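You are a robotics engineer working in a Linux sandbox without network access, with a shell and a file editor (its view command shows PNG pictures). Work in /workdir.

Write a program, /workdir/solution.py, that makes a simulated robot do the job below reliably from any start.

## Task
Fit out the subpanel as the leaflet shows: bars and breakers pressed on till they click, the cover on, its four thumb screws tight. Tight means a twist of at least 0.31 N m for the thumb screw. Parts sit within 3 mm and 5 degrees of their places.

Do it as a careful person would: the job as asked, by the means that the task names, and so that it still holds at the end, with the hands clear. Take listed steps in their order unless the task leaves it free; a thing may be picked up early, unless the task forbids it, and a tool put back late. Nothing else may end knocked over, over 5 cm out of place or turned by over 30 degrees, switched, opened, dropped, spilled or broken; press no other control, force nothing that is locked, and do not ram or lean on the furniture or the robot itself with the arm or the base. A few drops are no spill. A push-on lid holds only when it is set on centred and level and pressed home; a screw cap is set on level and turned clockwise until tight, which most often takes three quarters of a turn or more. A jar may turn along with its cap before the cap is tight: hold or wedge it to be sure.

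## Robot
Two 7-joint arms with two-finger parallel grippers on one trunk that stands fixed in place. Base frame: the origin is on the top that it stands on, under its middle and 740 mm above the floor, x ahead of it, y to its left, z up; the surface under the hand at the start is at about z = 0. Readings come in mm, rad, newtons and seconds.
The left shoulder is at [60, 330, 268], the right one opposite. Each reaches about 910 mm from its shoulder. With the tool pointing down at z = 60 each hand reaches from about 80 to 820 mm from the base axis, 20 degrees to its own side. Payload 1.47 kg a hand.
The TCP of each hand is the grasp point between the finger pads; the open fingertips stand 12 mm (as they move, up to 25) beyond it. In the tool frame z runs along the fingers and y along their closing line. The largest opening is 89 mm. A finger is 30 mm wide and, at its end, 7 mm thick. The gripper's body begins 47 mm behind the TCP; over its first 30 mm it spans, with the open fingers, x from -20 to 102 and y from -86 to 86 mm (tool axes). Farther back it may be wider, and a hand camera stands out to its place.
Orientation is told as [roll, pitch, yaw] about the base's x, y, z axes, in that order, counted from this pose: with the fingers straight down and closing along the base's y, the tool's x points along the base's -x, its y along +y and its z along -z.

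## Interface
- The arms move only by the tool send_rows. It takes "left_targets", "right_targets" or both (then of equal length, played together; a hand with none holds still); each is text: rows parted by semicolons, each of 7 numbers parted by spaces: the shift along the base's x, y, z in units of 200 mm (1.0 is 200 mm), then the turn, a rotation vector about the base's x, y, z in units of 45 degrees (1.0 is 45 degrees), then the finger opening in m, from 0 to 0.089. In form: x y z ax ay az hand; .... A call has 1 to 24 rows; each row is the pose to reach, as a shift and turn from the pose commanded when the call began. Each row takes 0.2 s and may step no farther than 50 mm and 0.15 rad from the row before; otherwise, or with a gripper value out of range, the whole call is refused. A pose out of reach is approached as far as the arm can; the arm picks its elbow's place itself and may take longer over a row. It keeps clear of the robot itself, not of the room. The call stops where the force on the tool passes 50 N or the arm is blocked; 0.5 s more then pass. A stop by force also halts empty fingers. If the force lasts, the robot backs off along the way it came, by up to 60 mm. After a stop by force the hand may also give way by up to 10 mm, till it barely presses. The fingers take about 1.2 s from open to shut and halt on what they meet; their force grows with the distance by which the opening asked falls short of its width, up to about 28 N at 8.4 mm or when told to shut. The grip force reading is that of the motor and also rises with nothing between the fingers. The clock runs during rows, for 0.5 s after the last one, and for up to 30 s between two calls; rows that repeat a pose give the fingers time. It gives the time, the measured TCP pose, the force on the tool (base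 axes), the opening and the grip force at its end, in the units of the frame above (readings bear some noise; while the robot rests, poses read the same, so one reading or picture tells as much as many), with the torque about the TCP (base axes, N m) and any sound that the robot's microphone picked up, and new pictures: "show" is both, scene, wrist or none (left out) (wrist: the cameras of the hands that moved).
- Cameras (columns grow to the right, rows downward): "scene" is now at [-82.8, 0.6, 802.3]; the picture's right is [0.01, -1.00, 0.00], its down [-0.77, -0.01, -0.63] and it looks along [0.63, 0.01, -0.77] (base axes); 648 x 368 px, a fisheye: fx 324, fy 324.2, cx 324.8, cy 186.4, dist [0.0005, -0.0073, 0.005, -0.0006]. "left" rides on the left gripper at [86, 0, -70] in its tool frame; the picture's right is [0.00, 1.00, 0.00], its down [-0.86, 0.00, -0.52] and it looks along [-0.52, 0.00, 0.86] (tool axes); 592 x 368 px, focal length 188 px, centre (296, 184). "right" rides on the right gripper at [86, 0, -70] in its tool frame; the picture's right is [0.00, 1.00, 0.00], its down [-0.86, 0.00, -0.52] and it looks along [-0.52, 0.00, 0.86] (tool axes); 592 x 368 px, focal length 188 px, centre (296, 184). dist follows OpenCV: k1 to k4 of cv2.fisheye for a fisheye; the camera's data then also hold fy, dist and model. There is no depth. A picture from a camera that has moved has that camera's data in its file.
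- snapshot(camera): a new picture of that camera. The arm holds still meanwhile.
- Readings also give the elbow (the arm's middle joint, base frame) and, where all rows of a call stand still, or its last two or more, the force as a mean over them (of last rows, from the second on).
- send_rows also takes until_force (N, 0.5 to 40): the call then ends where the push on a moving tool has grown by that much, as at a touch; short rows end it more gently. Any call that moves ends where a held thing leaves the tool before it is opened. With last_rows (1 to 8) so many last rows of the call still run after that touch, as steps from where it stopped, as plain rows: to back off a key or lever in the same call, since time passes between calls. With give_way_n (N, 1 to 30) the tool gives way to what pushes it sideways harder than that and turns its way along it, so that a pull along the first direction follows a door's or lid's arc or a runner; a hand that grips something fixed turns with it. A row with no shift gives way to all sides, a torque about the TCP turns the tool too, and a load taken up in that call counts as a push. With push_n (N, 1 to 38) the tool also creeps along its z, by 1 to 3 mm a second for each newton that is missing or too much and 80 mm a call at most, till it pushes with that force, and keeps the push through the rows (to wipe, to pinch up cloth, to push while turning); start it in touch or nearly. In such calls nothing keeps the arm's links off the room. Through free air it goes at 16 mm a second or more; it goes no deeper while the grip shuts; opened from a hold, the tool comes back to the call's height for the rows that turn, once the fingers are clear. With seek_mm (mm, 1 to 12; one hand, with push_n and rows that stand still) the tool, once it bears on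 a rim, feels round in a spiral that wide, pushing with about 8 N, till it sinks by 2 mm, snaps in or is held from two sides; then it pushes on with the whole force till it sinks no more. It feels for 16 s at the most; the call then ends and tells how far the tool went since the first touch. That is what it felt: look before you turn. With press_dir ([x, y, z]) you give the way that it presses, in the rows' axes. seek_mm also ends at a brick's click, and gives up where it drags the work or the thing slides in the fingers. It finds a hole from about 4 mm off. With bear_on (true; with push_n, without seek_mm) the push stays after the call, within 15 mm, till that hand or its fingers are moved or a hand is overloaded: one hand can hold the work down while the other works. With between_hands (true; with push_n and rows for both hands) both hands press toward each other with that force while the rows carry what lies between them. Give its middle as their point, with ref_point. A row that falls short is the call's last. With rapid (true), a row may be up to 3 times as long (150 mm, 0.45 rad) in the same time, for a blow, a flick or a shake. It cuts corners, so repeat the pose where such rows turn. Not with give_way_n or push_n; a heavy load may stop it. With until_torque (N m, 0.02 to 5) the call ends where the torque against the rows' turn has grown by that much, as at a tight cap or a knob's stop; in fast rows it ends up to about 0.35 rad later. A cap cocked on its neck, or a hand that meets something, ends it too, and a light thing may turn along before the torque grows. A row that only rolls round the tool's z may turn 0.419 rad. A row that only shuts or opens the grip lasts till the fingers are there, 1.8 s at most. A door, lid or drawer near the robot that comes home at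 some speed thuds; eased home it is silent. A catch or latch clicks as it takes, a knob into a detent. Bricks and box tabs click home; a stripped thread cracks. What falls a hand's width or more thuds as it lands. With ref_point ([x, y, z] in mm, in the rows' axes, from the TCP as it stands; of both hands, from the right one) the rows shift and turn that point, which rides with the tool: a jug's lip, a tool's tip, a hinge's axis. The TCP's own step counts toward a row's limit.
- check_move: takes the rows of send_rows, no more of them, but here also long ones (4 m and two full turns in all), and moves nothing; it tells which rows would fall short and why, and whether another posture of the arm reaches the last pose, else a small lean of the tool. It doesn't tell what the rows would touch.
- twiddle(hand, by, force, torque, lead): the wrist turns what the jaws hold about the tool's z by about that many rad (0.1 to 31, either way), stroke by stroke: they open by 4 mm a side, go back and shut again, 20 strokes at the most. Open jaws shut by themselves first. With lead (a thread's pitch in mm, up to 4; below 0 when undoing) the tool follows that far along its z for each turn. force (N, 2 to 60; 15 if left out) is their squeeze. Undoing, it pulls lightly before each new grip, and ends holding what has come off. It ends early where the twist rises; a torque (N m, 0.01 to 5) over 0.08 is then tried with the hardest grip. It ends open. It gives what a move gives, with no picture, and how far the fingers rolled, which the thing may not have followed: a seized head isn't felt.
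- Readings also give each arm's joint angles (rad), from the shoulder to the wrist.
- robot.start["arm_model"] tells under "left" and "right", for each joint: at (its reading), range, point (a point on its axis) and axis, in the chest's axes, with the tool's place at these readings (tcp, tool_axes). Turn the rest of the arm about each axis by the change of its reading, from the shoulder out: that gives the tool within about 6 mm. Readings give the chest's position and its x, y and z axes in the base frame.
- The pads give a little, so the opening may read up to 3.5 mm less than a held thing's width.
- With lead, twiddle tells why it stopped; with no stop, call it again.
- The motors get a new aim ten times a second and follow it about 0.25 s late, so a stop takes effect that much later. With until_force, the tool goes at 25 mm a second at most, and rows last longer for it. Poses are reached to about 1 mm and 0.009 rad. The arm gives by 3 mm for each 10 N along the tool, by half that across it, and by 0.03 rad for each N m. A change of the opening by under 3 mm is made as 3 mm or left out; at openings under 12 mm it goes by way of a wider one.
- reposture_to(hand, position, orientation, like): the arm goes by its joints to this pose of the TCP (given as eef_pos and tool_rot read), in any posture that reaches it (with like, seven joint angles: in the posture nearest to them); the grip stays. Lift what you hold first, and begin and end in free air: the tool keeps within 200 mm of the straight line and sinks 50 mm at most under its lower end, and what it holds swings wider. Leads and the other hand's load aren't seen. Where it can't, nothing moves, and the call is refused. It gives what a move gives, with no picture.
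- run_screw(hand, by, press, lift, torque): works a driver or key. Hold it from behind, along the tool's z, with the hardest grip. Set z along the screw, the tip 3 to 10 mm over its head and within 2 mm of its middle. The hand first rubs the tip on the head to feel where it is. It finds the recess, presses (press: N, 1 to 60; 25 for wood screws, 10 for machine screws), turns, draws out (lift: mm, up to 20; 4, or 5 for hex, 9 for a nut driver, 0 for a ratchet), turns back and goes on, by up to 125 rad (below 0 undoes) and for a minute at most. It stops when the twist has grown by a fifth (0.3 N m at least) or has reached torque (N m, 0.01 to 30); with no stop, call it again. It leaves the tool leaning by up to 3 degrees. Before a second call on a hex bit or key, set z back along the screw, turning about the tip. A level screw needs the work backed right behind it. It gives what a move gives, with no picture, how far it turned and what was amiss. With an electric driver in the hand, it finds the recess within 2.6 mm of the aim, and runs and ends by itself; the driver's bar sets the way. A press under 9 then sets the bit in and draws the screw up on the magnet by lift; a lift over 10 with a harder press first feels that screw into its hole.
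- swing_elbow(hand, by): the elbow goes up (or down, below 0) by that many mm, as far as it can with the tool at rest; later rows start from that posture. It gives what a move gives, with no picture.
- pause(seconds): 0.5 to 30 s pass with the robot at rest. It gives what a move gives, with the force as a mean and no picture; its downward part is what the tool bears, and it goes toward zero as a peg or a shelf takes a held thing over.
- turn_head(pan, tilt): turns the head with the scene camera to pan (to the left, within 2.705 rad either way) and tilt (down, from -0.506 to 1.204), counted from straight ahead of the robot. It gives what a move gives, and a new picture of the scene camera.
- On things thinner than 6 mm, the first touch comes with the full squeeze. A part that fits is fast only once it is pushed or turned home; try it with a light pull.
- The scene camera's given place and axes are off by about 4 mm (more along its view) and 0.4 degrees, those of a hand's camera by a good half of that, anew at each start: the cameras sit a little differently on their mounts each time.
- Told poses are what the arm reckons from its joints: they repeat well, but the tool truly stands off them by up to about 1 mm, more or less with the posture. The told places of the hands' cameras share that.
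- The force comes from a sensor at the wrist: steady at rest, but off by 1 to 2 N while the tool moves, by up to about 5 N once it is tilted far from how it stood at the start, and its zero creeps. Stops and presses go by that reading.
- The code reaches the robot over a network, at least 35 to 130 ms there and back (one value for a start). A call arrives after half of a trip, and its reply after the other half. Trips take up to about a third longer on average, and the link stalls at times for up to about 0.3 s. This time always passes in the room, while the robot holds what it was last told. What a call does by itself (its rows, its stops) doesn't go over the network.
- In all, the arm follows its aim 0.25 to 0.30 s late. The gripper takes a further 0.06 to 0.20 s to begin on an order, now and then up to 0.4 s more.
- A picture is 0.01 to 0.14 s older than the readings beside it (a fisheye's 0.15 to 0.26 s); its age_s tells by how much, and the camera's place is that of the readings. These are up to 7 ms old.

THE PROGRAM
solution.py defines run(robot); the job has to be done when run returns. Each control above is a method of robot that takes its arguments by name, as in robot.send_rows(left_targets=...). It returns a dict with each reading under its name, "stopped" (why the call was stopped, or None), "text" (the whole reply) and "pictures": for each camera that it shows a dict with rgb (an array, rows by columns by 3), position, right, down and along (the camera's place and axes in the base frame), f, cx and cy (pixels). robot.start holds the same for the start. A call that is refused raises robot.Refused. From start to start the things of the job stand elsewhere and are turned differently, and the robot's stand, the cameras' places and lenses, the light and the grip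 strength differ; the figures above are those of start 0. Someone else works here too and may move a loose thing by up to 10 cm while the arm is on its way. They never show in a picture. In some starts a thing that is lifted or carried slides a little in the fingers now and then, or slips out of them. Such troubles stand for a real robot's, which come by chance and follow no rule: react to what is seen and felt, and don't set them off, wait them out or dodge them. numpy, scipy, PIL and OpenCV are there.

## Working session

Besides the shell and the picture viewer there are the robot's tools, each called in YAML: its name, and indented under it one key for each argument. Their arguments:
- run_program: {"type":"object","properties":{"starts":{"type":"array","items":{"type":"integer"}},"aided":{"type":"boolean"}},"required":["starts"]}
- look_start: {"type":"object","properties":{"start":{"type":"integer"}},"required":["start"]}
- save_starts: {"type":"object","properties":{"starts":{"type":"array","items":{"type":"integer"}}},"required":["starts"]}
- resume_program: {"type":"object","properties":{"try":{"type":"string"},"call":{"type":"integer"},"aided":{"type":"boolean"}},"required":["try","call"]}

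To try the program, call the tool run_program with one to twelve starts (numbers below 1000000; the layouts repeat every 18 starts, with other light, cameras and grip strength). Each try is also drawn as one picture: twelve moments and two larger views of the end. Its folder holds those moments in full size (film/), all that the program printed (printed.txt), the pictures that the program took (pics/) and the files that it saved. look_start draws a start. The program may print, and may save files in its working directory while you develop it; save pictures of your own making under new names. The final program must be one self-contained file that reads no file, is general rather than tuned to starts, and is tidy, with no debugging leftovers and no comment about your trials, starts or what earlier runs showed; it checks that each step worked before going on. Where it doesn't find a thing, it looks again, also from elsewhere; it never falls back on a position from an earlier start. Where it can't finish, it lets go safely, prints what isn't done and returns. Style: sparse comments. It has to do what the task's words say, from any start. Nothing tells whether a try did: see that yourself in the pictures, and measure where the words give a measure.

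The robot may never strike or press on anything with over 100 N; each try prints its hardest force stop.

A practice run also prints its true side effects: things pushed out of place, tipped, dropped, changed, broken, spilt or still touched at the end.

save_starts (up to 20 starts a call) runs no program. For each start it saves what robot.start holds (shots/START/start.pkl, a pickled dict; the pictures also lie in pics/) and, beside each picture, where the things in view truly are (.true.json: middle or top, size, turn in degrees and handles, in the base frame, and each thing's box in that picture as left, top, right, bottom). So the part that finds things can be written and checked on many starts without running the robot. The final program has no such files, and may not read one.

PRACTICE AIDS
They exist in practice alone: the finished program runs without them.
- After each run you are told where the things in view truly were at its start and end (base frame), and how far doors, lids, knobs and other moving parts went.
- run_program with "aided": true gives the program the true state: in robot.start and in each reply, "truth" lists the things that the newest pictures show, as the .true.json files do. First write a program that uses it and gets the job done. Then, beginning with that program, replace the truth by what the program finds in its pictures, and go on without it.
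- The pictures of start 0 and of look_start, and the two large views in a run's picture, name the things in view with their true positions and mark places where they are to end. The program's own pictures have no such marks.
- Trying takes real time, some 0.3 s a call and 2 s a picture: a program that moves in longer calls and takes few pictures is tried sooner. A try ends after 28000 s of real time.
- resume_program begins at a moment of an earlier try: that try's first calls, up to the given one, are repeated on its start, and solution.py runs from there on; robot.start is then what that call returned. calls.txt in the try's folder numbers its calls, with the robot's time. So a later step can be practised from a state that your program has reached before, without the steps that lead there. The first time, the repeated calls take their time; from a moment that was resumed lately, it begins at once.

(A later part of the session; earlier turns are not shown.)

```bash
cd /workdir; ls; wc -l src/*.py dev/*.py; cat dev/build.sh
```

```text
__pycache__
dev
pics
runs
shots
solution.py
src
start0
v
   90 src/a_geom.py
   83 src/b_shape.py
  124 src/c_models.py
  144 src/d_view.py
  115 src/f_hand.py
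   18 dev/a.py
   31 dev/ba.py
   48 dev/base.py
    9 dev/crop.py
   17 dev/dbg.py
    9 dev/e1.py
   24 dev/e2.py
   40 dev/e3.py
   16 dev/leaf.py
   26 dev/m1.py
   32 dev/m2.py
   44 dev/m3.py
   34 dev/meas.py
   11 dev/mont.py
   12 dev/ortho.py
   45 dev/t1.py
   45 dev/t2.py
   39 dev/tri.py
   23 dev/util.py
 1079 total
#!/bin/bash
# build.sh [extra dev files]
cd /workdir; cat src/*.py "$@" > solution.py; python3 -m py_compile solution.py
```

```bash
cd /workdir; cat src/a_geom.py src/b_shape.py src/c_models.py
```

```text
"""Fits out the subpanel: bars, breakers, cover and thumb screws, in the leaflet's order."""
import itertools

import cv2
import numpy as np
from scipy.spatial.transform import Rotation

X, Y, Z = np.eye(3)
DEG = np.pi / 180


# ---------------------------------------------------------------- frames (4x4, mm)

def frame(at=(0, 0, 0), turn=None):
    T = np.eye(4)
    T[:3, 3] = at
    if turn is not None:
        T[:3, :3] = Rotation.from_rotvec(np.array(turn, float)).as_matrix()
    return T


def shift(x=0.0, y=0.0, z=0.0):
    return frame((x, y, z))


def spin(axis, degrees):
    return frame(turn=np.asarray(axis, float) * degrees * DEG)


def inv(T):
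    out = np.eye(4)
    out[:3, :3] = T[:3, :3].T
    out[:3, 3] = -T[:3, :3].T @ T[:3, 3]
    return out


def apply(T, points):
    return np.asarray(points, float) @ T[:3, :3].T + T[:3, 3]


def unit(v):
    v = np.asarray(v, float)
    return v / np.maximum(np.linalg.norm(v, axis=-1, keepdims=True), 1e-9)


def norm(v):
    return float(np.linalg.norm(v))


def rotvec(T):
    return Rotation.from_matrix(T[:3, :3]).as_rotvec()


def heading(v):
    return np.arctan2(v[1], v[0]) / DEG


def angle(u, v):
    return np.arccos(np.clip(unit(u) @ unit(v), -1, 1)) / DEG


def wrap(degrees, period=360):
    return (degrees + period / 2) % period - period / 2


def about(T, point, turn):
    """T turned by the frame `turn` about a point of the room."""
    return frame(point) @ turn @ frame(-np.asarray(point, float)) @ T


def axes(at, y, z):
    T = frame(at)
    z = unit(z)
    y = unit(y - z * (y @ z))
    T[:3, :3] = np.column_stack([np.cross(y, z), y, z])
    return T


def pointing_down(at, yaw=0.0):
    return frame(at) @ spin(Z, yaw) @ spin(Y, 180)


def tip_reach(opening):
    """How far the fingertips stand beyond the TCP."""
    return float(np.interp(opening, [0, 12, 25, 44, 60, 75, 89], [24.4, 25.2, 25.3, 23.9, 21.2, 17.3, 12.3]))


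def corners(low, high):
    return np.array(list(itertools.product(*zip(low, high))), float)


# ---------------------------------------------------------------- shapes

class Shape:
    """Convex solids and drawn lines, with points along their edges."""

    def __init__(self, step=3.0):
        self.step = step
        self.solids = []
        self.hulls = []
        self.tones = []
        self.rows = np.zeros((0, 17))

    def line(self, a, b, one=Z, other=Z, sharp=True, dark=(0, 0, 0), weight=1.0):
        """An edge between two faces; `dark` points to its darker side, where that is known."""
        a, b = np.array(a, float), np.array(b, float)
        n = max(1, int(norm(b - a) / self.step + 0.37))
        points = a + (np.arange(n)[:, None] + 0.5) / n * (b - a)
        rest = np.concatenate([unit(b - a), one, other, dark, [sharp, weight]])
        self.rows = np.vstack([self.rows, np.hstack([points, np.tile(rest, (n, 1))])])

    def hole(self, x, y, z, radius, sides=12, weight=1.0, normal=Z):
        ring = np.column_stack([circle(x, y, radius / np.cos(np.pi / sides), sides), np.full(sides, z)])
        for a, b in zip(ring, np.roll(ring, -1, 0)):
            self.line(a, b, normal, normal, dark=unit([x, y, z] - (a + b) / 2), weight=weight)

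    def prism(self, outline, z0, z1, tone="grey", smooth=False, place=np.eye(4), edges="top side foot", weight=1.0):
        outline = np.array(outline, float)
        low = apply(place, np.column_stack([outline, np.full(len(outline), z0)]))
        high = apply(place, np.column_stack([outline, np.full(len(outline), z1)]))
        up = place[:3, 2]
        sides = unit(np.cross(np.roll(low, -1, 0) - low, up))
        normals = np.vstack([sides, up, -up])
        self.solids.append((normals, (normals * np.vstack([low, high[:1], low[:1]])).sum(1)))
        self.hulls.append(np.vstack([low, high]))
        self.tones.append(tone)
        for i, side in enumerate(sides):
            j = (i + 1) % len(sides)
            if "top" in edges:
                self.line(high[i], high[j], side, up, weight=weight)
            if "foot" in edges:
                self.line(low[i], low[j], side, -up, weight=weight)
            if "side" in edges:
                self.line(low[j], high[j], side, sides[j], sharp=not smooth, weight=weight)

    def block(self, low, high, tone="grey", **more):
        (x0, y0, z0), (x1, y1, z1) = low, high
        self.prism([(x0, y0), (x1, y0), (x1, y1), (x0, y1)], z0, z1, tone, **more)

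    def rod(self, x, y, radius, z0, z1, tone="grey", sides=16, **more):
        self.prism(circle(x, y, radius * (1 + (np.pi / sides) ** 2 / 3), sides), z0, z1, tone, smooth=True, **more)

    def hides(self, eye, points, margin=0.0):
        """Which points lie behind or inside a solid, seen from `eye`; all in the shape's frame."""
        rays = eye - points
        hidden = np.zeros(len(points), bool)
        for normals, offsets in self.solids:
            gap = offsets + margin - points @ normals.T
            rate = rays @ normals.T
            with np.errstate(divide="ignore", invalid="ignore"):
                t = gap / rate
            enter = np.where(rate < 0, t, 0).max(1).clip(0)
            leave = np.where(rate > 0, t, 1).min(1).clip(None, 1)
            hidden |= enter < leave
        return hidden

    def seen(self, eye):
        """The edge points that show from `eye`."""
        rays = unit(eye - self.rows[:, :3])
        one, other = (rays * self.rows[:, 6:9]).sum(1), (rays * self.rows[:, 9:12]).sum(1)
        shown = (one * other < 0) | ((one > 0.05) & (other > 0.05) & (self.rows[:, 15] > 0))
        index = np.flatnonzero(shown)
        return index[~self.hides(eye, self.rows[index, :3] + 0.3 * rays[index], -0.15)]

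    @property
    def points(self):
        return np.vstack(self.hulls)


def circle(x, y, radius, sides):
    a = np.arange(sides) * 2 * np.pi / sides
    return np.column_stack([x + radius * np.cos(a), y + radius * np.sin(a)])


# ---------------------------------------------------------------- the kit

BOARD_TOP = 18.0
BOARD_HALF = np.array([163.0, 128.0])
BOARD_HOLES = [(90.0, y) for y in (-90.0, -30.0, 30.0, 90.0)]
BOX_TOP = 55.4
BOX_HALF = np.array([100.0, 165.0])
SCREW_HOLES = [(83.0, -148.0), (-83.0, -148.0), (83.0, 148.0), (-83.0, 148.0)]
SLOT_PITCH = 25.4
SLOT_FLOOR = 12.4
BAR_SEAT = 29.6
BAR_PLACES = {"silver": (-72.0, 45.0), "copper": (74.0, -45.0)}
BREAKER_TOP = 55.6
COVER_THICK = 2.5
HANDLE = np.array([61.5, 45.5, 35.0])

# The leaflet's steps 3 to 5: colour and slot number (the double breaker spans slots 1 and 2).
BREAKER_STEPS = [("white", 7), ("white", 4), ("green", 1.5),
                 ("red", 3), ("red", 5), ("red", 9),
                 ("blue", 6), ("blue", 8), ("blue", 10)]


def dark_outline(shape, first):
    """Marks the edges from row `first` on as the outline of something dark."""
    rows = shape.rows[first:]
    rows[:, 12:15] = -unit(rows[:, 6:9] + rows[:, 9:12])
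    rows[:, 15] = 0


def box_shape(rim):
    s = Shape(4)
    for x, y in SCREW_HOLES:
        s.hole(x, y, BOX_TOP, 2.75, weight=2)
        a, b = np.sign([x, y])
        s.block(*np.sort([(69 * a, 134 * b, 4), (97 * a, 162 * b, BOX_TOP)], 0), edges="")
        if rim:
            s.line((69 * a, 134 * b, BOX_TOP), (69 * a, 160 * b, BOX_TOP))
            s.line((69 * a, 134 * b, BOX_TOP), (95 * a, 134 * b, BOX_TOP))
    for a in (1, -1):
        s.block(*np.sort([(97 * a, -162, 0), (99.7 * a, 162, BOX_TOP)], 0), edges="")
        s.block(*np.sort([(-97, 162 * a, 0), (97, 164.6 * a, BOX_TOP)], 0), edges="")
        if rim:
            s.line((99.7 * a, -160, BOX_TOP), (99.7 * a, 160, BOX_TOP), a * X, Z, sharp=False, weight=0.3)
            s.line((-95, 164.6 * a, BOX_TOP), (95, 164.6 * a, BOX_TOP), a * Y, Z, sharp=False, weight=0.3)
    first = len(s.rows)
    for (x, y), end in itertools.product(BAR_PLACES.values(), (-36, 36)):
        s.rod(x, y + end, 6.7, 4.4, BAR_SEAT, "black")
    s.block((-40.7, -130.7, 4.4), (40.7, 130.7, SLOT_FLOOR), "black", edges="foot", weight=0.5)
    for a in (1, -1):
        s.block(*np.sort([(38.5 * a, -130.7, SLOT_FLOOR), (40.7 * a, 130.7, 20)], 0), "black", edges="")
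        s.line((40.7 * a, -130, 20), (40.7 * a, 130, 20), a * X, Z, weight=0.5)
        s.line((-38, 130.7 * a, SLOT_FLOOR), (38, 130.7 * a, SLOT_FLOOR), a * Y, Z, weight=0.5)
    dark_outline(s, first)
    return s


def breaker_shape(colour):
    wide = 12.6 if colour == "green" else 0.0
    s = Shape(2.5)
    s.block((-36.5, -10.2 - wide, 0), (36.5, 10.2 + wide, 11), "black", edges="side foot")
    s.block((-36.6, -12.2 - wide, 11), (36.6, 12.2 + wide, 39.8), "black", edges="top side foot")
    dark_outline(s, 0)
    s.block((-21.8, -12.2 - wide, 39.8), (21.8, 12.2 + wide, BREAKER_TOP), colour, weight=1.5)
    first = len(s.rows)
    s.block((2.4, -5.6 - wide, BREAKER_TOP), (8.6, 5.6 + wide, 64.5), "black", weight=1.5)
    dark_outline(s, first)
    return s


def bar_shape(metal):
    s = Shape(2.5)
    s.block((-5.9, -45.8, 0), (5.9, 45.8, 11.6), metal)
    for y in (-36, 36):
        s.hole(0, y, 11.6, 2.7, 8)
        s.hole(0, y, 0, 2.7, 8, normal=-Z)
    for y in np.arange(-27, 28, 9):
        first = len(s.rows)
        s.hole(0, y, 12.1, 2.95, 8, weight=0.5)
        s.rows[first:, 12:15] = 0
    return s


def screw_shape():
    s = Shape(2.5)
    s.rod(0, 0, 12.55, 15.7, 26.8, "black", sides=24)
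    s.rod(0, 0, 11.0, 26.8, 28.2, "black", sides=24, edges="top")
    s.rod(0, 0, 5.8, 11, 15.7, "black", edges="side foot")
    dark_outline(s, 0)
    s.rod(0, 0, 2.5, 0, 11, "silver", sides=10, edges="side foot")
    return s


def cover_shape():
    s = Shape(6)
    for low, high in (((-100, -165), (-23, 165)), ((23, -165), (100, 165)), ((-23, -165), (23, -128)), ((-23, 128), (23, 165))):
        s.block((*low, 0), (*high, COVER_THICK), edges="")
    for x, y in ((100, 165), (23, 128)):
        ring = [(x, y, COVER_THICK), (-x, y, COVER_THICK), (-x, -y, COVER_THICK), (x, -y, COVER_THICK)]
        for i in range(4):
            s.line(ring[i - 1], ring[i])
    first = len(s.rows)
    for x, y in SCREW_HOLES:
        s.hole(x, y, COVER_THICK, 3.1)
    s.rows[first:, 12:15] = 0
    for a in (1, -1):
        s.rod(0, 0, 4, -HANDLE[1], HANDLE[1], place=shift(a * HANDLE[0], 0, HANDLE[2]) @ spin(X, 90), edges="", sides=8)
        for b in (1, -1):
            s.rod(a * HANDLE[0], b * HANDLE[1], 4, COVER_THICK, HANDLE[2], edges="", sides=8)
    return s


def board_shape():
    s = Shape(8)
    s.block((*-BOARD_HALF, 0), (*BOARD_HALF, BOARD_TOP - 0.3), "wood", edges="top")
    for x, y in BOARD_HOLES:
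        s.hole(x, y, BOARD_TOP - 0.3, 2.8, 8)
    return s


BOX_MARKS, BOX, COVER, BOARD = box_shape(False), box_shape(True), cover_shape(), board_shape()
SHAPES = {colour: breaker_shape(colour) for colour in ("white", "green", "red", "blue")}
SHAPES |= {metal: bar_shape(metal) for metal in BAR_PLACES} | {"screw": screw_shape()}
```

```bash
cd /workdir; cat src/d_view.py src/f_hand.py; cat dev/dbg.py dev/util.py dev/t2.py dev/mont.py
```

```text
# ---------------------------------------------------------------- pictures

LENS_DOUBT = np.array([3, 3, 5, 0.008, 0.008, 0.008, 0.012, 0.02, 1.5, 1.5])


class View:
    """A hand camera's picture. `lens` holds that camera's errors: place, axes, focal length, bulge, centre."""

    def __init__(self, picture, tool, opening, lens):
        self.rgb = np.ascontiguousarray(picture["rgb"])
        self.img = cv2.GaussianBlur(self.rgb.astype(np.float32), (0, 0), 0.6)
        self.told = axes(picture["position"], np.array(picture["down"], float), picture["along"])
        self.f = picture["f"]
        self.centre = np.array([picture["cx"], picture["cy"]]) - 0.5
        self.size = self.rgb.shape[:2]
        self.tool, self.opening, self.lens = tool, opening, lens
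        self.free = self.beside_gripper()

    def camera(self, lens=None):
        lens = self.lens if lens is None else lens
        return self.told @ frame(lens[:3], lens[3:6])

    @property
    def eye(self):
        return self.camera()[:3, 3]

    def project(self, points, lens=None):
        lens = self.lens if lens is None else lens
        q = apply(inv(self.camera(lens)), points)
        flat = q[..., :2] / np.maximum(q[..., 2:], 5.0)
        bulge = 1 + lens[6] + lens[7] * np.minimum((flat ** 2).sum(-1, keepdims=True), 4)
        return self.centre + lens[8:10] + self.f * flat * bulge

    def rays(self, pixels):
        seen = (np.asarray(pixels, float) - self.centre - self.lens[8:10]) / self.f
        flat = seen
        for _ in range(4):
            flat = seen / (1 + self.lens[6] + self.lens[7] * (flat ** 2).sum(-1, keepdims=True))
        return unit(np.concatenate([flat, np.ones_like(flat[..., :1])], -1) @ self.camera()[:3, :3].T)

    def on_level(self, pixels, z):
        rays = self.rays(pixels)
        return self.eye + rays * ((z - self.eye[2]) / np.minimum(rays[..., 2:], -0.05))

    def beside_gripper(self):
        free = np.ones(self.size, np.uint8)
        tip, half = tip_reach(self.opening), self.opening / 2
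        pad = corners((-16, half - 1, tip - 60), (16, half + 6, tip + 1))
        back = corners((-12, half, tip - 60), (12, half + 13, tip - 4))
        link = np.vstack([corners((-16, half, tip - 62), (16, half + 21, tip - 42)),
                          corners((-16, 10, -60), (16, 72 + half / 3, -46))])
        for part, side in itertools.product((pad, back, link), (1, -1)):
            outline = self.project(apply(self.tool, part * [1, side, 1]))
            cv2.fillConvexPoly(free, cv2.convexHull(np.round(outline).astype(np.int32)), 0)
        free[305:] = 0
        free[:2] = free[:, :2] = free[:, -2:] = 0
        return free

    def at(self, image, pixels):
        p = np.asarray(pixels, np.float32)
        flat = p.reshape(-1, 2)
        rows = -(-len(flat) // 1000)
        grid = np.resize(flat, (max(rows, 1), 1000, 2)) if len(flat) else np.zeros((1, 1, 2), np.float32)
        values = cv2.remap(image, grid, None, cv2.INTER_LINEAR, borderMode=cv2.BORDER_CONSTANT)
        return values.reshape((-1,) + image.shape[2:])[:len(flat)].reshape(p.shape[:-1] + image.shape[2:])

    def shows(self, points):
        return self.at(self.free, self.project(points)) > 0

    def edges(self, shape, T, reach, others=()):
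        """Pairs the shape's edge points with the picture's edges: indices, pixels, normals, strengths."""
        index = shape.seen(apply(inv(T), self.eye))
        points = apply(T, shape.rows[index, :3])
        keep = self.shows(points)
        for other, place in others:
            back = inv(place)
            keep[keep] = ~other.hides(apply(back, self.eye), apply(back, points[keep]), -0.5)
        index, points = index[keep], points[keep]
        rows = shape.rows[index]
        pixels = self.project(points)
        along = unit(self.project(points + 0.1 * rows[:, 3:6] @ T[:3, :3].T) - pixels)
        normal = along[:, ::-1] * [1, -1]
        steps = np.arange(-np.ceil(reach) - 1, np.ceil(reach) + 1.1, 0.5)
        line = pixels[:, None] + steps[:, None] * normal[:, None]
        profile = sum(self.at(self.img, line + k * along[:, None]) for k in (-1, 0, 1)) / 3
        change = (profile[:, 2:] - profile[:, :-2]) / np.sqrt(0.5 + (profile[:, 2:] + profile[:, :-2]).mean(2, keepdims=True) / 400)
        strength = np.sqrt((change ** 2).mean(2))
        darker = ((self.project(points + 0.1 * rows[:, 12:15] @ T[:3, :3].T) - pixels) * normal).sum(1)
        strength[change.sum(2) * darker[:, None] > 1e-6] *= 0.1
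        a, b, c = strength[:, :-2], strength[:, 1:-1], strength[:, 2:]
        steps = steps[2:-2]
        merit = np.where((b >= a) & (b > c), b, 0) * np.exp(-0.5 * (steps / (0.7 * reach)) ** 2)
        k, n = merit.argmax(1), np.arange(len(index))
        a, b, c = a[n, k], b[n, k], c[n, k]
        offset = steps[k] + 0.25 * np.clip((a - c) / np.minimum(a - 2 * b + c, -1e-6), -1, 1)
        return index, pixels + offset[:, None] * normal, normal, np.where(merit[n, k] > 0, b, 0)


def free_pose(start, dofs):
    """Poses near `start`: shifts x, y, z along the room's axes and turns a, b, c about them, u, v, w about its own."""
    def pose(values):
        v = dict.fromkeys("xyzabcuvw", 0.0) | dict(zip(dofs, values))
        T = about(start, start[:3, 3], frame(turn=np.array([v["a"], v["b"], v["c"]]) / 40))
        return shift(v["x"], v["y"], v["z"]) @ T @ frame(turn=np.array([v["u"], v["v"], v["w"]]) / 40)
    return pose


def fit(shape, start, views, dofs="xyzabc", reaches=(5, 3, 2, 1.5, 1.5), others=(), lens=None, hold=0.05):
    """Moves a shape till its edges lie on the pictures' edges; gives the pose and the share of edges that match.

    With `lens`, the camera's errors are solved for as well, in place."""
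    pose = free_pose(start, dofs)
    n = len(dofs)
    x = np.zeros(n) if lens is None else np.concatenate([np.zeros(n), lens / LENS_DOUBT])
    stiffness = np.concatenate([np.full(n, hold), np.full(len(x) - n, 3.0)])
    match = 0.0

    def misses(x, pairs):
        T = pose(x[:n])
        errors = None if lens is None else x[n:] * LENS_DOUBT
        return np.concatenate([((view.project(apply(T, shape.rows[index, :3]), errors) - pixels) * normal).sum(1)
                               for view, (index, pixels, normal, _) in zip(views, pairs)])

    for reach in reaches:
        pairs = [view.edges(shape, pose(x[:n]), reach, others) for view in views]
        strength = np.concatenate([pair[3] for pair in pairs])
        if len(strength) < 8:
            return start, 0.0
        weight = np.concatenate([shape.rows[pair[0], 16] for pair in pairs])
        trust = weight * np.clip((strength - 2) / 12, 0, 1)
        r = misses(x, pairs)
        if len(x):
            J = np.column_stack([(misses(x + d, pairs) - r) / 0.01 for d in 0.01 * np.eye(len(x))])
            dx = np.zeros(len(x))
            for scale in (0.6, 0.4, 0.3):
                w = trust / (1 + ((r + J @ dx) / (scale * reach)) ** 2) ** 2
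                dx = -np.linalg.solve(J.T @ (J * w[:, None]) + np.diag(stiffness), J.T @ (w * r) + stiffness * x)
            x, r = x + dx, r + J @ dx
        if lens is not None:
            lens[:] = x[n:] * LENS_DOUBT
        match = float((trust * np.exp(-0.5 * (r / 0.7) ** 2)).sum() / weight.sum())
    return pose(x[:n]), match


# ---------------------------------------------------------------- hands

class Trouble(Exception):
    """A step did not go as planned."""


class Hand:
    def __init__(self, robot, name, shared):
        self.robot, self.name, self.shared = robot, name, shared
        self.side = 1 if name == "left" else -1
        self.shoulder = np.array([60.0, 330.0 * self.side, 268.0])
        self.lens = np.zeros(len(LENS_DOUBT))
        self.asked = 89.0
        self.heard = ""

    def call(self, control, **arguments):
        try:
            reply = getattr(self.robot, control)(**arguments)
        except self.robot.Refused as why:
            raise Trouble(f"{control} was refused: {why}")
        self.shared.update(reply)
        self.heard += "".join(line for line in reply["text"].splitlines() if line.startswith("heard"))
        return reply

    @property
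    def pose(self):
        turn = Rotation.from_euler("xyz", self.shared[self.name + "_tool_rot"]).as_rotvec()
        return frame(self.shared[self.name + "_eef_pos"], turn) @ spin(Y, 180)

    @property
    def at(self):
        return self.pose[:3, 3]

    @property
    def opening(self):
        return self.shared[self.name + "_opening"]

    @property
    def force(self):
        return np.array(self.shared[self.name + "_ft_force"], float)

    @property
    def torque(self):
        return np.array(self.shared[self.name + "_torque"], float)

    def rows(self, steps, opening=None, **options):
        """Sends (shift, rotation vector) pairs; tells why the call was stopped, if it was."""
        self.asked = self.asked if opening is None else float(np.clip(opening, 0, 89))
        text = ";".join(" ".join(f"{v:.6f}" for v in (*np.array(d) / 200, *np.array(w) / (45 * DEG), self.asked / 1000))
                        for d, w in steps)
        return self.call("send_rows", **{self.name + "_targets": text}, **options)["stopped"]

    def lean_and_yaw(self, T):
        """The tool's lean from straight down, and its yaw, counted the way the wrist can turn."""
        axis = np.cross(-Z, T[:3, 2])
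        lean = unit(axis) * angle(-Z, T[:3, 2]) * DEG
        yaw = heading(-(frame(turn=-lean) @ T)[:3, 0])
        middle = heading(T[:3, 3] - self.shoulder) + 170 * self.side
        return lean, middle + wrap(yaw - middle)

    def strain(self, T):
        """Above 1 where the arm or the wrist would be near its limit."""
        wrist = T[:3, 3] - 247 * T[:3, 2] - self.shoulder
        _, yaw = self.lean_and_yaw(T)
        turned = abs(yaw - heading(T[:3, 3] - self.shoulder) - 170 * self.side)
        return max(np.hypot(norm(wrist[:2]) - 76 * abs(T[2, 2]), wrist[2]) / 625, turned / 162)

    def move(self, T, opening=None, step=40.0, turn=0.14, **options):
        start = self.pose
        (lean0, yaw0), (lean1, yaw1) = self.lean_and_yaw(start), self.lean_and_yaw(T)
        way = T[:3, 3] - start[:3, 3]
        swing = np.hypot((yaw1 - yaw0) * DEG, 1.3 * norm(lean1 - lean0))
        n = int(max(1, np.ceil(norm(way) / step), np.ceil(swing / turn)))
        path = [frame(start[:3, 3] + s * way, lean0 + s * (lean1 - lean0)) @ pointing_down((0, 0, 0), yaw0 + s * (yaw1 - yaw0))
                for s in np.arange(n + 1) / n]
        for first in range(0, n, 20):
            base = path[first]
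            stopped = self.rows([(P[:3, 3] - base[:3, 3], rotvec(P @ inv(base))) for P in path[first + 1:first + 21]],
                                opening, **options)
            if stopped:
                return stopped
        return None

    def go(self, T, opening=None, within=None, **options):
        """A move through free air; `within` (mm) asks for corrections till the hand is that near."""
        stopped = self.move(T, opening, **options)
        for _ in range(4):
            way, turn = T[:3, 3] - self.at, rotvec(T @ inv(self.pose))
            if stopped or (norm(way) < (within or 3) and norm(turn) < (0.011 if within else 0.03)):
                break
            if norm(way) > 3 or norm(turn) > 0.03:
                stopped = self.move(T, step=20)
            else:
                stopped = self.rows([(0.6 * way, turn * (0.6 if norm(turn) > 0.008 else 0))])
        if stopped:
            raise Trouble(f"the {self.name} hand was stopped: {stopped}")
        if norm(self.at - T[:3, 3]) > 4 or norm(rotvec(self.pose @ inv(T))) > 0.04:
            raise Trouble(f"the {self.name} hand does not get to {np.round(T[:3, 3])}")

    def slide(self, way, step=25.0, opening=None, **options):
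        """A straight shift from the commanded pose."""
        n = int(np.clip(np.ceil(norm(way) / step), 1, 24))
        return self.rows([(np.array(way, float) * (i + 1) / n, (0, 0, 0)) for i in range(n)], opening, **options)

    def grip(self, opening):
        self.rows([((0, 0, 0), (0, 0, 0))], opening)

    def rest(self, seconds=0.5):
        self.call("pause", seconds=seconds)

    def look(self):
        picture = self.call("snapshot", camera=self.name)["pictures"][self.name]
        return View(picture, self.pose, self.opening, self.lens)


import pickle as _pk
_LOG = []
_TAG = ['']
_look = Hand.look
def _look2(self):
    picture = self.call("snapshot", camera=self.name)["pictures"][self.name]
    v = View(picture, self.pose, self.opening, self.lens)
    v.n = len(_LOG)
    _LOG.append(dict(picture, tool=self.pose, opening=self.opening, cam=self.name, lens=self.lens.copy(), tag=_TAG[0], truth=self.shared.get('truth'), clock=self.shared['clock']))
    return v
Hand.look = _look2
def _dump(): _pk.dump(_LOG, open('log.pkl', 'wb'))
np.set_printoptions(precision=2, suppress=True, linewidth=200)
def say(h, tag=''):
    extra = [l for l in h.shared['text'].splitlines() if not l.startswith(('clock', 'left_', 'right_', 'chest', 'head', 'truth', 'pictures', 'left joints', 'right joints'))]
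    print('%.0f' % h.shared['clock'], tag, h.name[0], h.at, rotvec(h.pose @ spin(Y, 180) @ spin(Z, -h.lean_and_yaw(h.pose)[1]))[:2] / DEG, 'yaw %.1f' % h.lean_and_yaw(h.pose)[1], 'F', h.force, 'T', h.torque, 'op', h.opening, [e[:(38 if e.startswith('stopped in row') else 300)] for e in extra])
import pickle,sys,glob,os
import numpy as np,cv2
np.set_printoptions(precision=2,suppress=True,linewidth=170)
def load_src(g,*names):
    for f in sorted(glob.glob('/workdir/src/*.py')):
        if not names or os.path.basename(f)[0] in names: exec(compile(open(f).read(),f,'exec'),g)
def draw(g,view,items,sc=3,crop=None,gamma=.7,pad=25):
    im=cv2.resize(view.rgb[...,::-1],None,fx=sc,fy=sc,interpolation=cv2.INTER_CUBIC);im=(255*(im/255.)**gamma).astype(np.uint8)
    allp=[]
    for k,(sh,T) in enumerate(items):
        idx=sh.seen(g['apply'](g['inv'](T),view.eye));P=g['apply'](T,sh.rows[idx,:3]);uv=view.project(P);ok=view.shows(P)
        for p,o in zip(uv,ok):
            if o: cv2.circle(im,tuple(int(v) for v in ((p+.5)*sc-.5)*8),int(7 if sc<4 else 11),[(0,255,255),(255,0,255),(255,255,0),(0,255,0)][k%4],-1,cv2.LINE_AA,3)
        allp.append(uv)
    if crop:
        c=view.project(items[0][1][:3,3]) if len(crop)==2 else crop[2:]
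        w,h=crop[:2];x=int(np.clip(c[0]-w/2,0,592-w));y=int(np.clip(c[1]-h/2,0,368-h))
        im=im[int(y*sc):int(y*sc)+int(h*sc),int(x*sc):int(x*sc)+int(w*sc)]
    return im
def sheet(ims,cols,name='/workdir/v/m.png'):
    ims=list(ims)
    while len(ims)%cols: ims.append(ims[0]*0)
    cv2.imwrite(name,np.vstack([np.hstack(ims[i:i+cols]) for i in range(0,len(ims),cols)]))

def run(robot):
    try: run2(robot)
    finally: _dump()
def press(h, top=42, tag=''):
    out = unit((h.at - h.shoulder) * [1, 1, 0]); h.heard = ''; f0 = h.force
    for i in range(14):
        f = h.force - f0
        d = min(6, (top + 1 - f[2]) * .6)
        s = h.slide(-d * (Z + .27 * out) + .2 * f * [1, 1, 0]); say(h, tag)
        if s or 'snap' in h.heard or h.force[2] - f0[2] > top - 1: break
def run2(robot):
    sh = dict(robot.start); L, R = Hand(robot, 'left', sh), Hand(robot, 'right', sh)
    L.lens[:] = [-0.04,-0.55,-4.72,-0.25*DEG,-0.29*DEG,0.18*DEG,.004,-.0006,0,0]
    box = shift(497.6, -119.7, 0)
    L.go(pointing_down((450, 330, 300), 90))
    vs = []
    for yaw, x, y, z, lean in ((0, 30, 0, 200, 0), (-90, 0, -40, 200, 0), (-90, 0, 0, 130, 0), (-180, -30, 0, 200, 0), (-180, 10, 0, 150, 20)):
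        R.go(box @ pointing_down((x, y, z), yaw) @ spin(Y, -lean)); vs.append(R.look())
    for shape, reaches in ((BOX_MARKS, (10, 8, 6, 4, 3)), (BOX, (3, 2, 1.5, 1.5))):
        rb, m = fit(shape, box, vs, 'xyc', reaches, lens=R.lens); print(rb[:3, 3], m, R.lens / LENS_DOUBT)
    R.go(pointing_down((450, -480, 300), -90))
    G = pointing_down((653.3, 144.9, 18 + 26.5), 90)
    L.go(shift(0, 0, 100) @ G, 30); L.go(G, within=.4); L.grip(0); rel = inv(shift(653.3, 144.9, 18)) @ L.pose; L.slide((0, 0, 80))
    G = box @ shift(74, -45, BAR_SEAT) @ rel
    L.go(shift(0, 0, 65) @ G); L.go(shift(0, 0, 10) @ G, within=.3); say(L, 'hover'); print(G[:3, 3]); L.slide((0, 0, -12), 1, until_force=4); say(L, 'touch')
    L.grip(19); L.slide((0, 0, 20)); L.grip(3); L.slide((0, 0, -14), 1.5, until_force=4); say(L, 'touch'); press(L, tag='bar'); L.slide((0, 0, 90)); L.look()
    L.go(pointing_down((450, 330, 250), 90), 60)
    c = shift(501, -486, 18) @ spin(Z, 84)
    vs = []
    for p, yaw in (((500, -486, 260), -90), ((480, -486, 240), -180)):
        R.go(pointing_down(p, yaw)); vs.append(R.look())
    c, m = fit(COVER, c, vs, 'xyzabc', (6, 4, 3, 2, 1.5)); print('cover', c[:3, 3], rotvec(c) / DEG, m)
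    for name, y, gap in (('mid', 0, 1.0), ('leg', 38, 2)):
        rel = pointing_down((HANDLE[0], y, COVER_THICK + gap + 25.2), -90) @ spin(Z, 180 if y else 0)
        rel = pointing_down((HANDLE[0], y, COVER_THICK + gap + 25.2), -90)
        G = c @ rel
        if R.strain(G) > 1: G = G @ spin(Z, 180)
        rel = inv(c) @ G
        R.go(shift(0, 0, 60) @ G, 36); R.go(G, within=.5); say(R, name); R.grip(0); say(R, 'shut'); R.look()
        for i in range(3):
            R.slide((0, 0, 15), 5); R.rest(); say(R, 'up'); v = R.look()
            T, m = fit(COVER, R.pose @ inv(rel), [v], 'xyzabc', (10, 8, 6, 4, 3, 2, 1.5)); print('  in hand', (inv(rel) - inv(R.pose) @ T)[:3, 3], rotvec(rel @ inv(R.pose) @ T) / DEG, m)
        R.go(shift(0, 0, 1) @ G, step=6); R.grip(36); R.slide((0, 0, 150)); v = R.look()
        c, m = fit(COVER, c, [v], 'xyc', (6, 4, 3, 2, 1.5)); print('cover', c[:3, 3], rotvec(c) / DEG, m)
import sys,pickle,cv2,numpy as np
# usage: mont.py run idxs scale cols
L=pickle.load(open(sys.argv[1]+'/log.pkl','rb'))
idx=eval(sys.argv[2]) if sys.argv[2]!='all' else range(len(L))
sc=float(sys.argv[3]); cols=int(sys.argv[4])
ims=[]
for i in idx:
    im=cv2.resize(L[i]['rgb'][:368,:592,::-1],None,fx=sc,fy=sc,interpolation=cv2.INTER_CUBIC)
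    cv2.putText(im,f"{i} {L[i].get('tag','')}",(5,im.shape[0]-8),0,0.6,(0,255,255),2); ims.append(im)
while len(ims)%cols: ims.append(ims[0]*0)
cv2.imwrite('v/m.png',np.vstack([np.hstack(ims[i:i+cols]) for i in range(0,len(ims),cols)]))
```

View /workdir/start0/pics/000_scene.png

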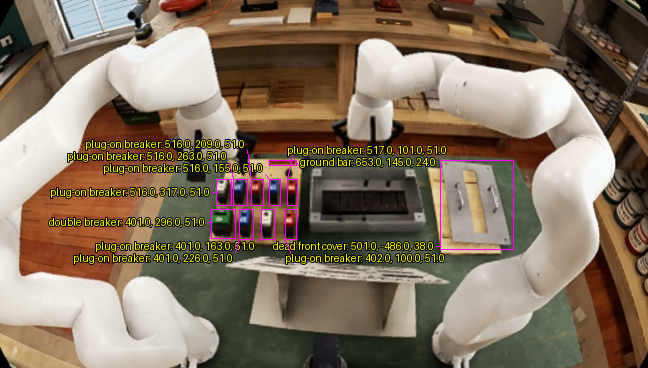

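```bash
cd /workdir; python3 -c "
import pickle
L=pickle.load(open('runs/007_start0/log.pkl','rb'));print(len(L),[ (i,l['cam']) for i,l in enumerate(L)])"; cat runs/007_start0/calls.txt | tail -70 | cut -c1-110; python3 dev/mont.py runs/007_start0 "[8,9,11,13,14,16]" 1 3
```

```text
18 [(0, 'right'), (1, 'right'), (2, 'right'), (3, 'right'), (4, 'right'), (5, 'left'), (6, 'right'), (7, 'right'), (8, 'right'), (9, 'right'), (10, 'right'), (11, 'right'), (12, 'right'), (13, 'right'), (14, 'right'), (15, 'right'), (16, 'right'), (17, 'right')]
16 24.5 s send_rows
17 25.3 s send_rows
18 26.1 s send_rows
19 27.6 s send_rows
20 29.0 s send_rows
21 31.6 s send_rows
22 32.7 s send_rows
23 33.5 s send_rows
24 36.6 s send_rows
25 37.8 s send_rows
26 39.5 s send_rows
27 41.5 s send_rows
28 44.2 s send_rows
29 45.0 s send_rows
30 45.9 s send_rows
31 46.7 s send_rows
32 47.5 s send_rows
33 48.4 s send_rows
34 49.2 s send_rows
35 50.1 s send_rows
36 50.9 s send_rows
37 51.7 s send_rows
38 53.1 s send_rows
39 54.5 s send_rows
40 56.5 s send_rows
41 57.9 s send_rows
42 58.0 s snapshot
43 62.1 s send_rows
44 63.1 s send_rows
45 63.2 s snapshot
46 66.2 s send_rows
47 66.3 s snapshot
48 68.6 s send_rows
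49 69.7 s send_rows
50 70.5 s send_rows
51 71.5 s send_rows
52 72.5 s send_rows
53 73.3 s send_rows
54 75.0 s send_rows
55 75.0 s snapshot
56 76.3 s send_rows
57 77.5 s pause
58 77.5 s snapshot
59 79.6 s send_rows
60 80.7 s pause
61 80.8 s snapshot
62 82.1 s send_rows
63 83.2 s pause
64 83.2 s snapshot
65 85.5 s send_rows
66 86.7 s send_rows
67 88.6 s send_rows
68 88.7 s snapshot
69 89.9 s send_rows
70 91.0 s send_rows
71 92.6 s send_rows
72 92.7 s snapshot
73 94.1 s send_rows
74 95.2 s pause
75 95.2 s snapshot
76 96.7 s send_rows
77 97.7 s pause
78 97.8 s snapshot
79 99.1 s send_rows
80 100.2 s pause
81 100.3 s snapshot
82 102.6 s send_rows
83 104.0 s send_rows
84 105.8 s send_rows
85 105.9 s snapshot
```

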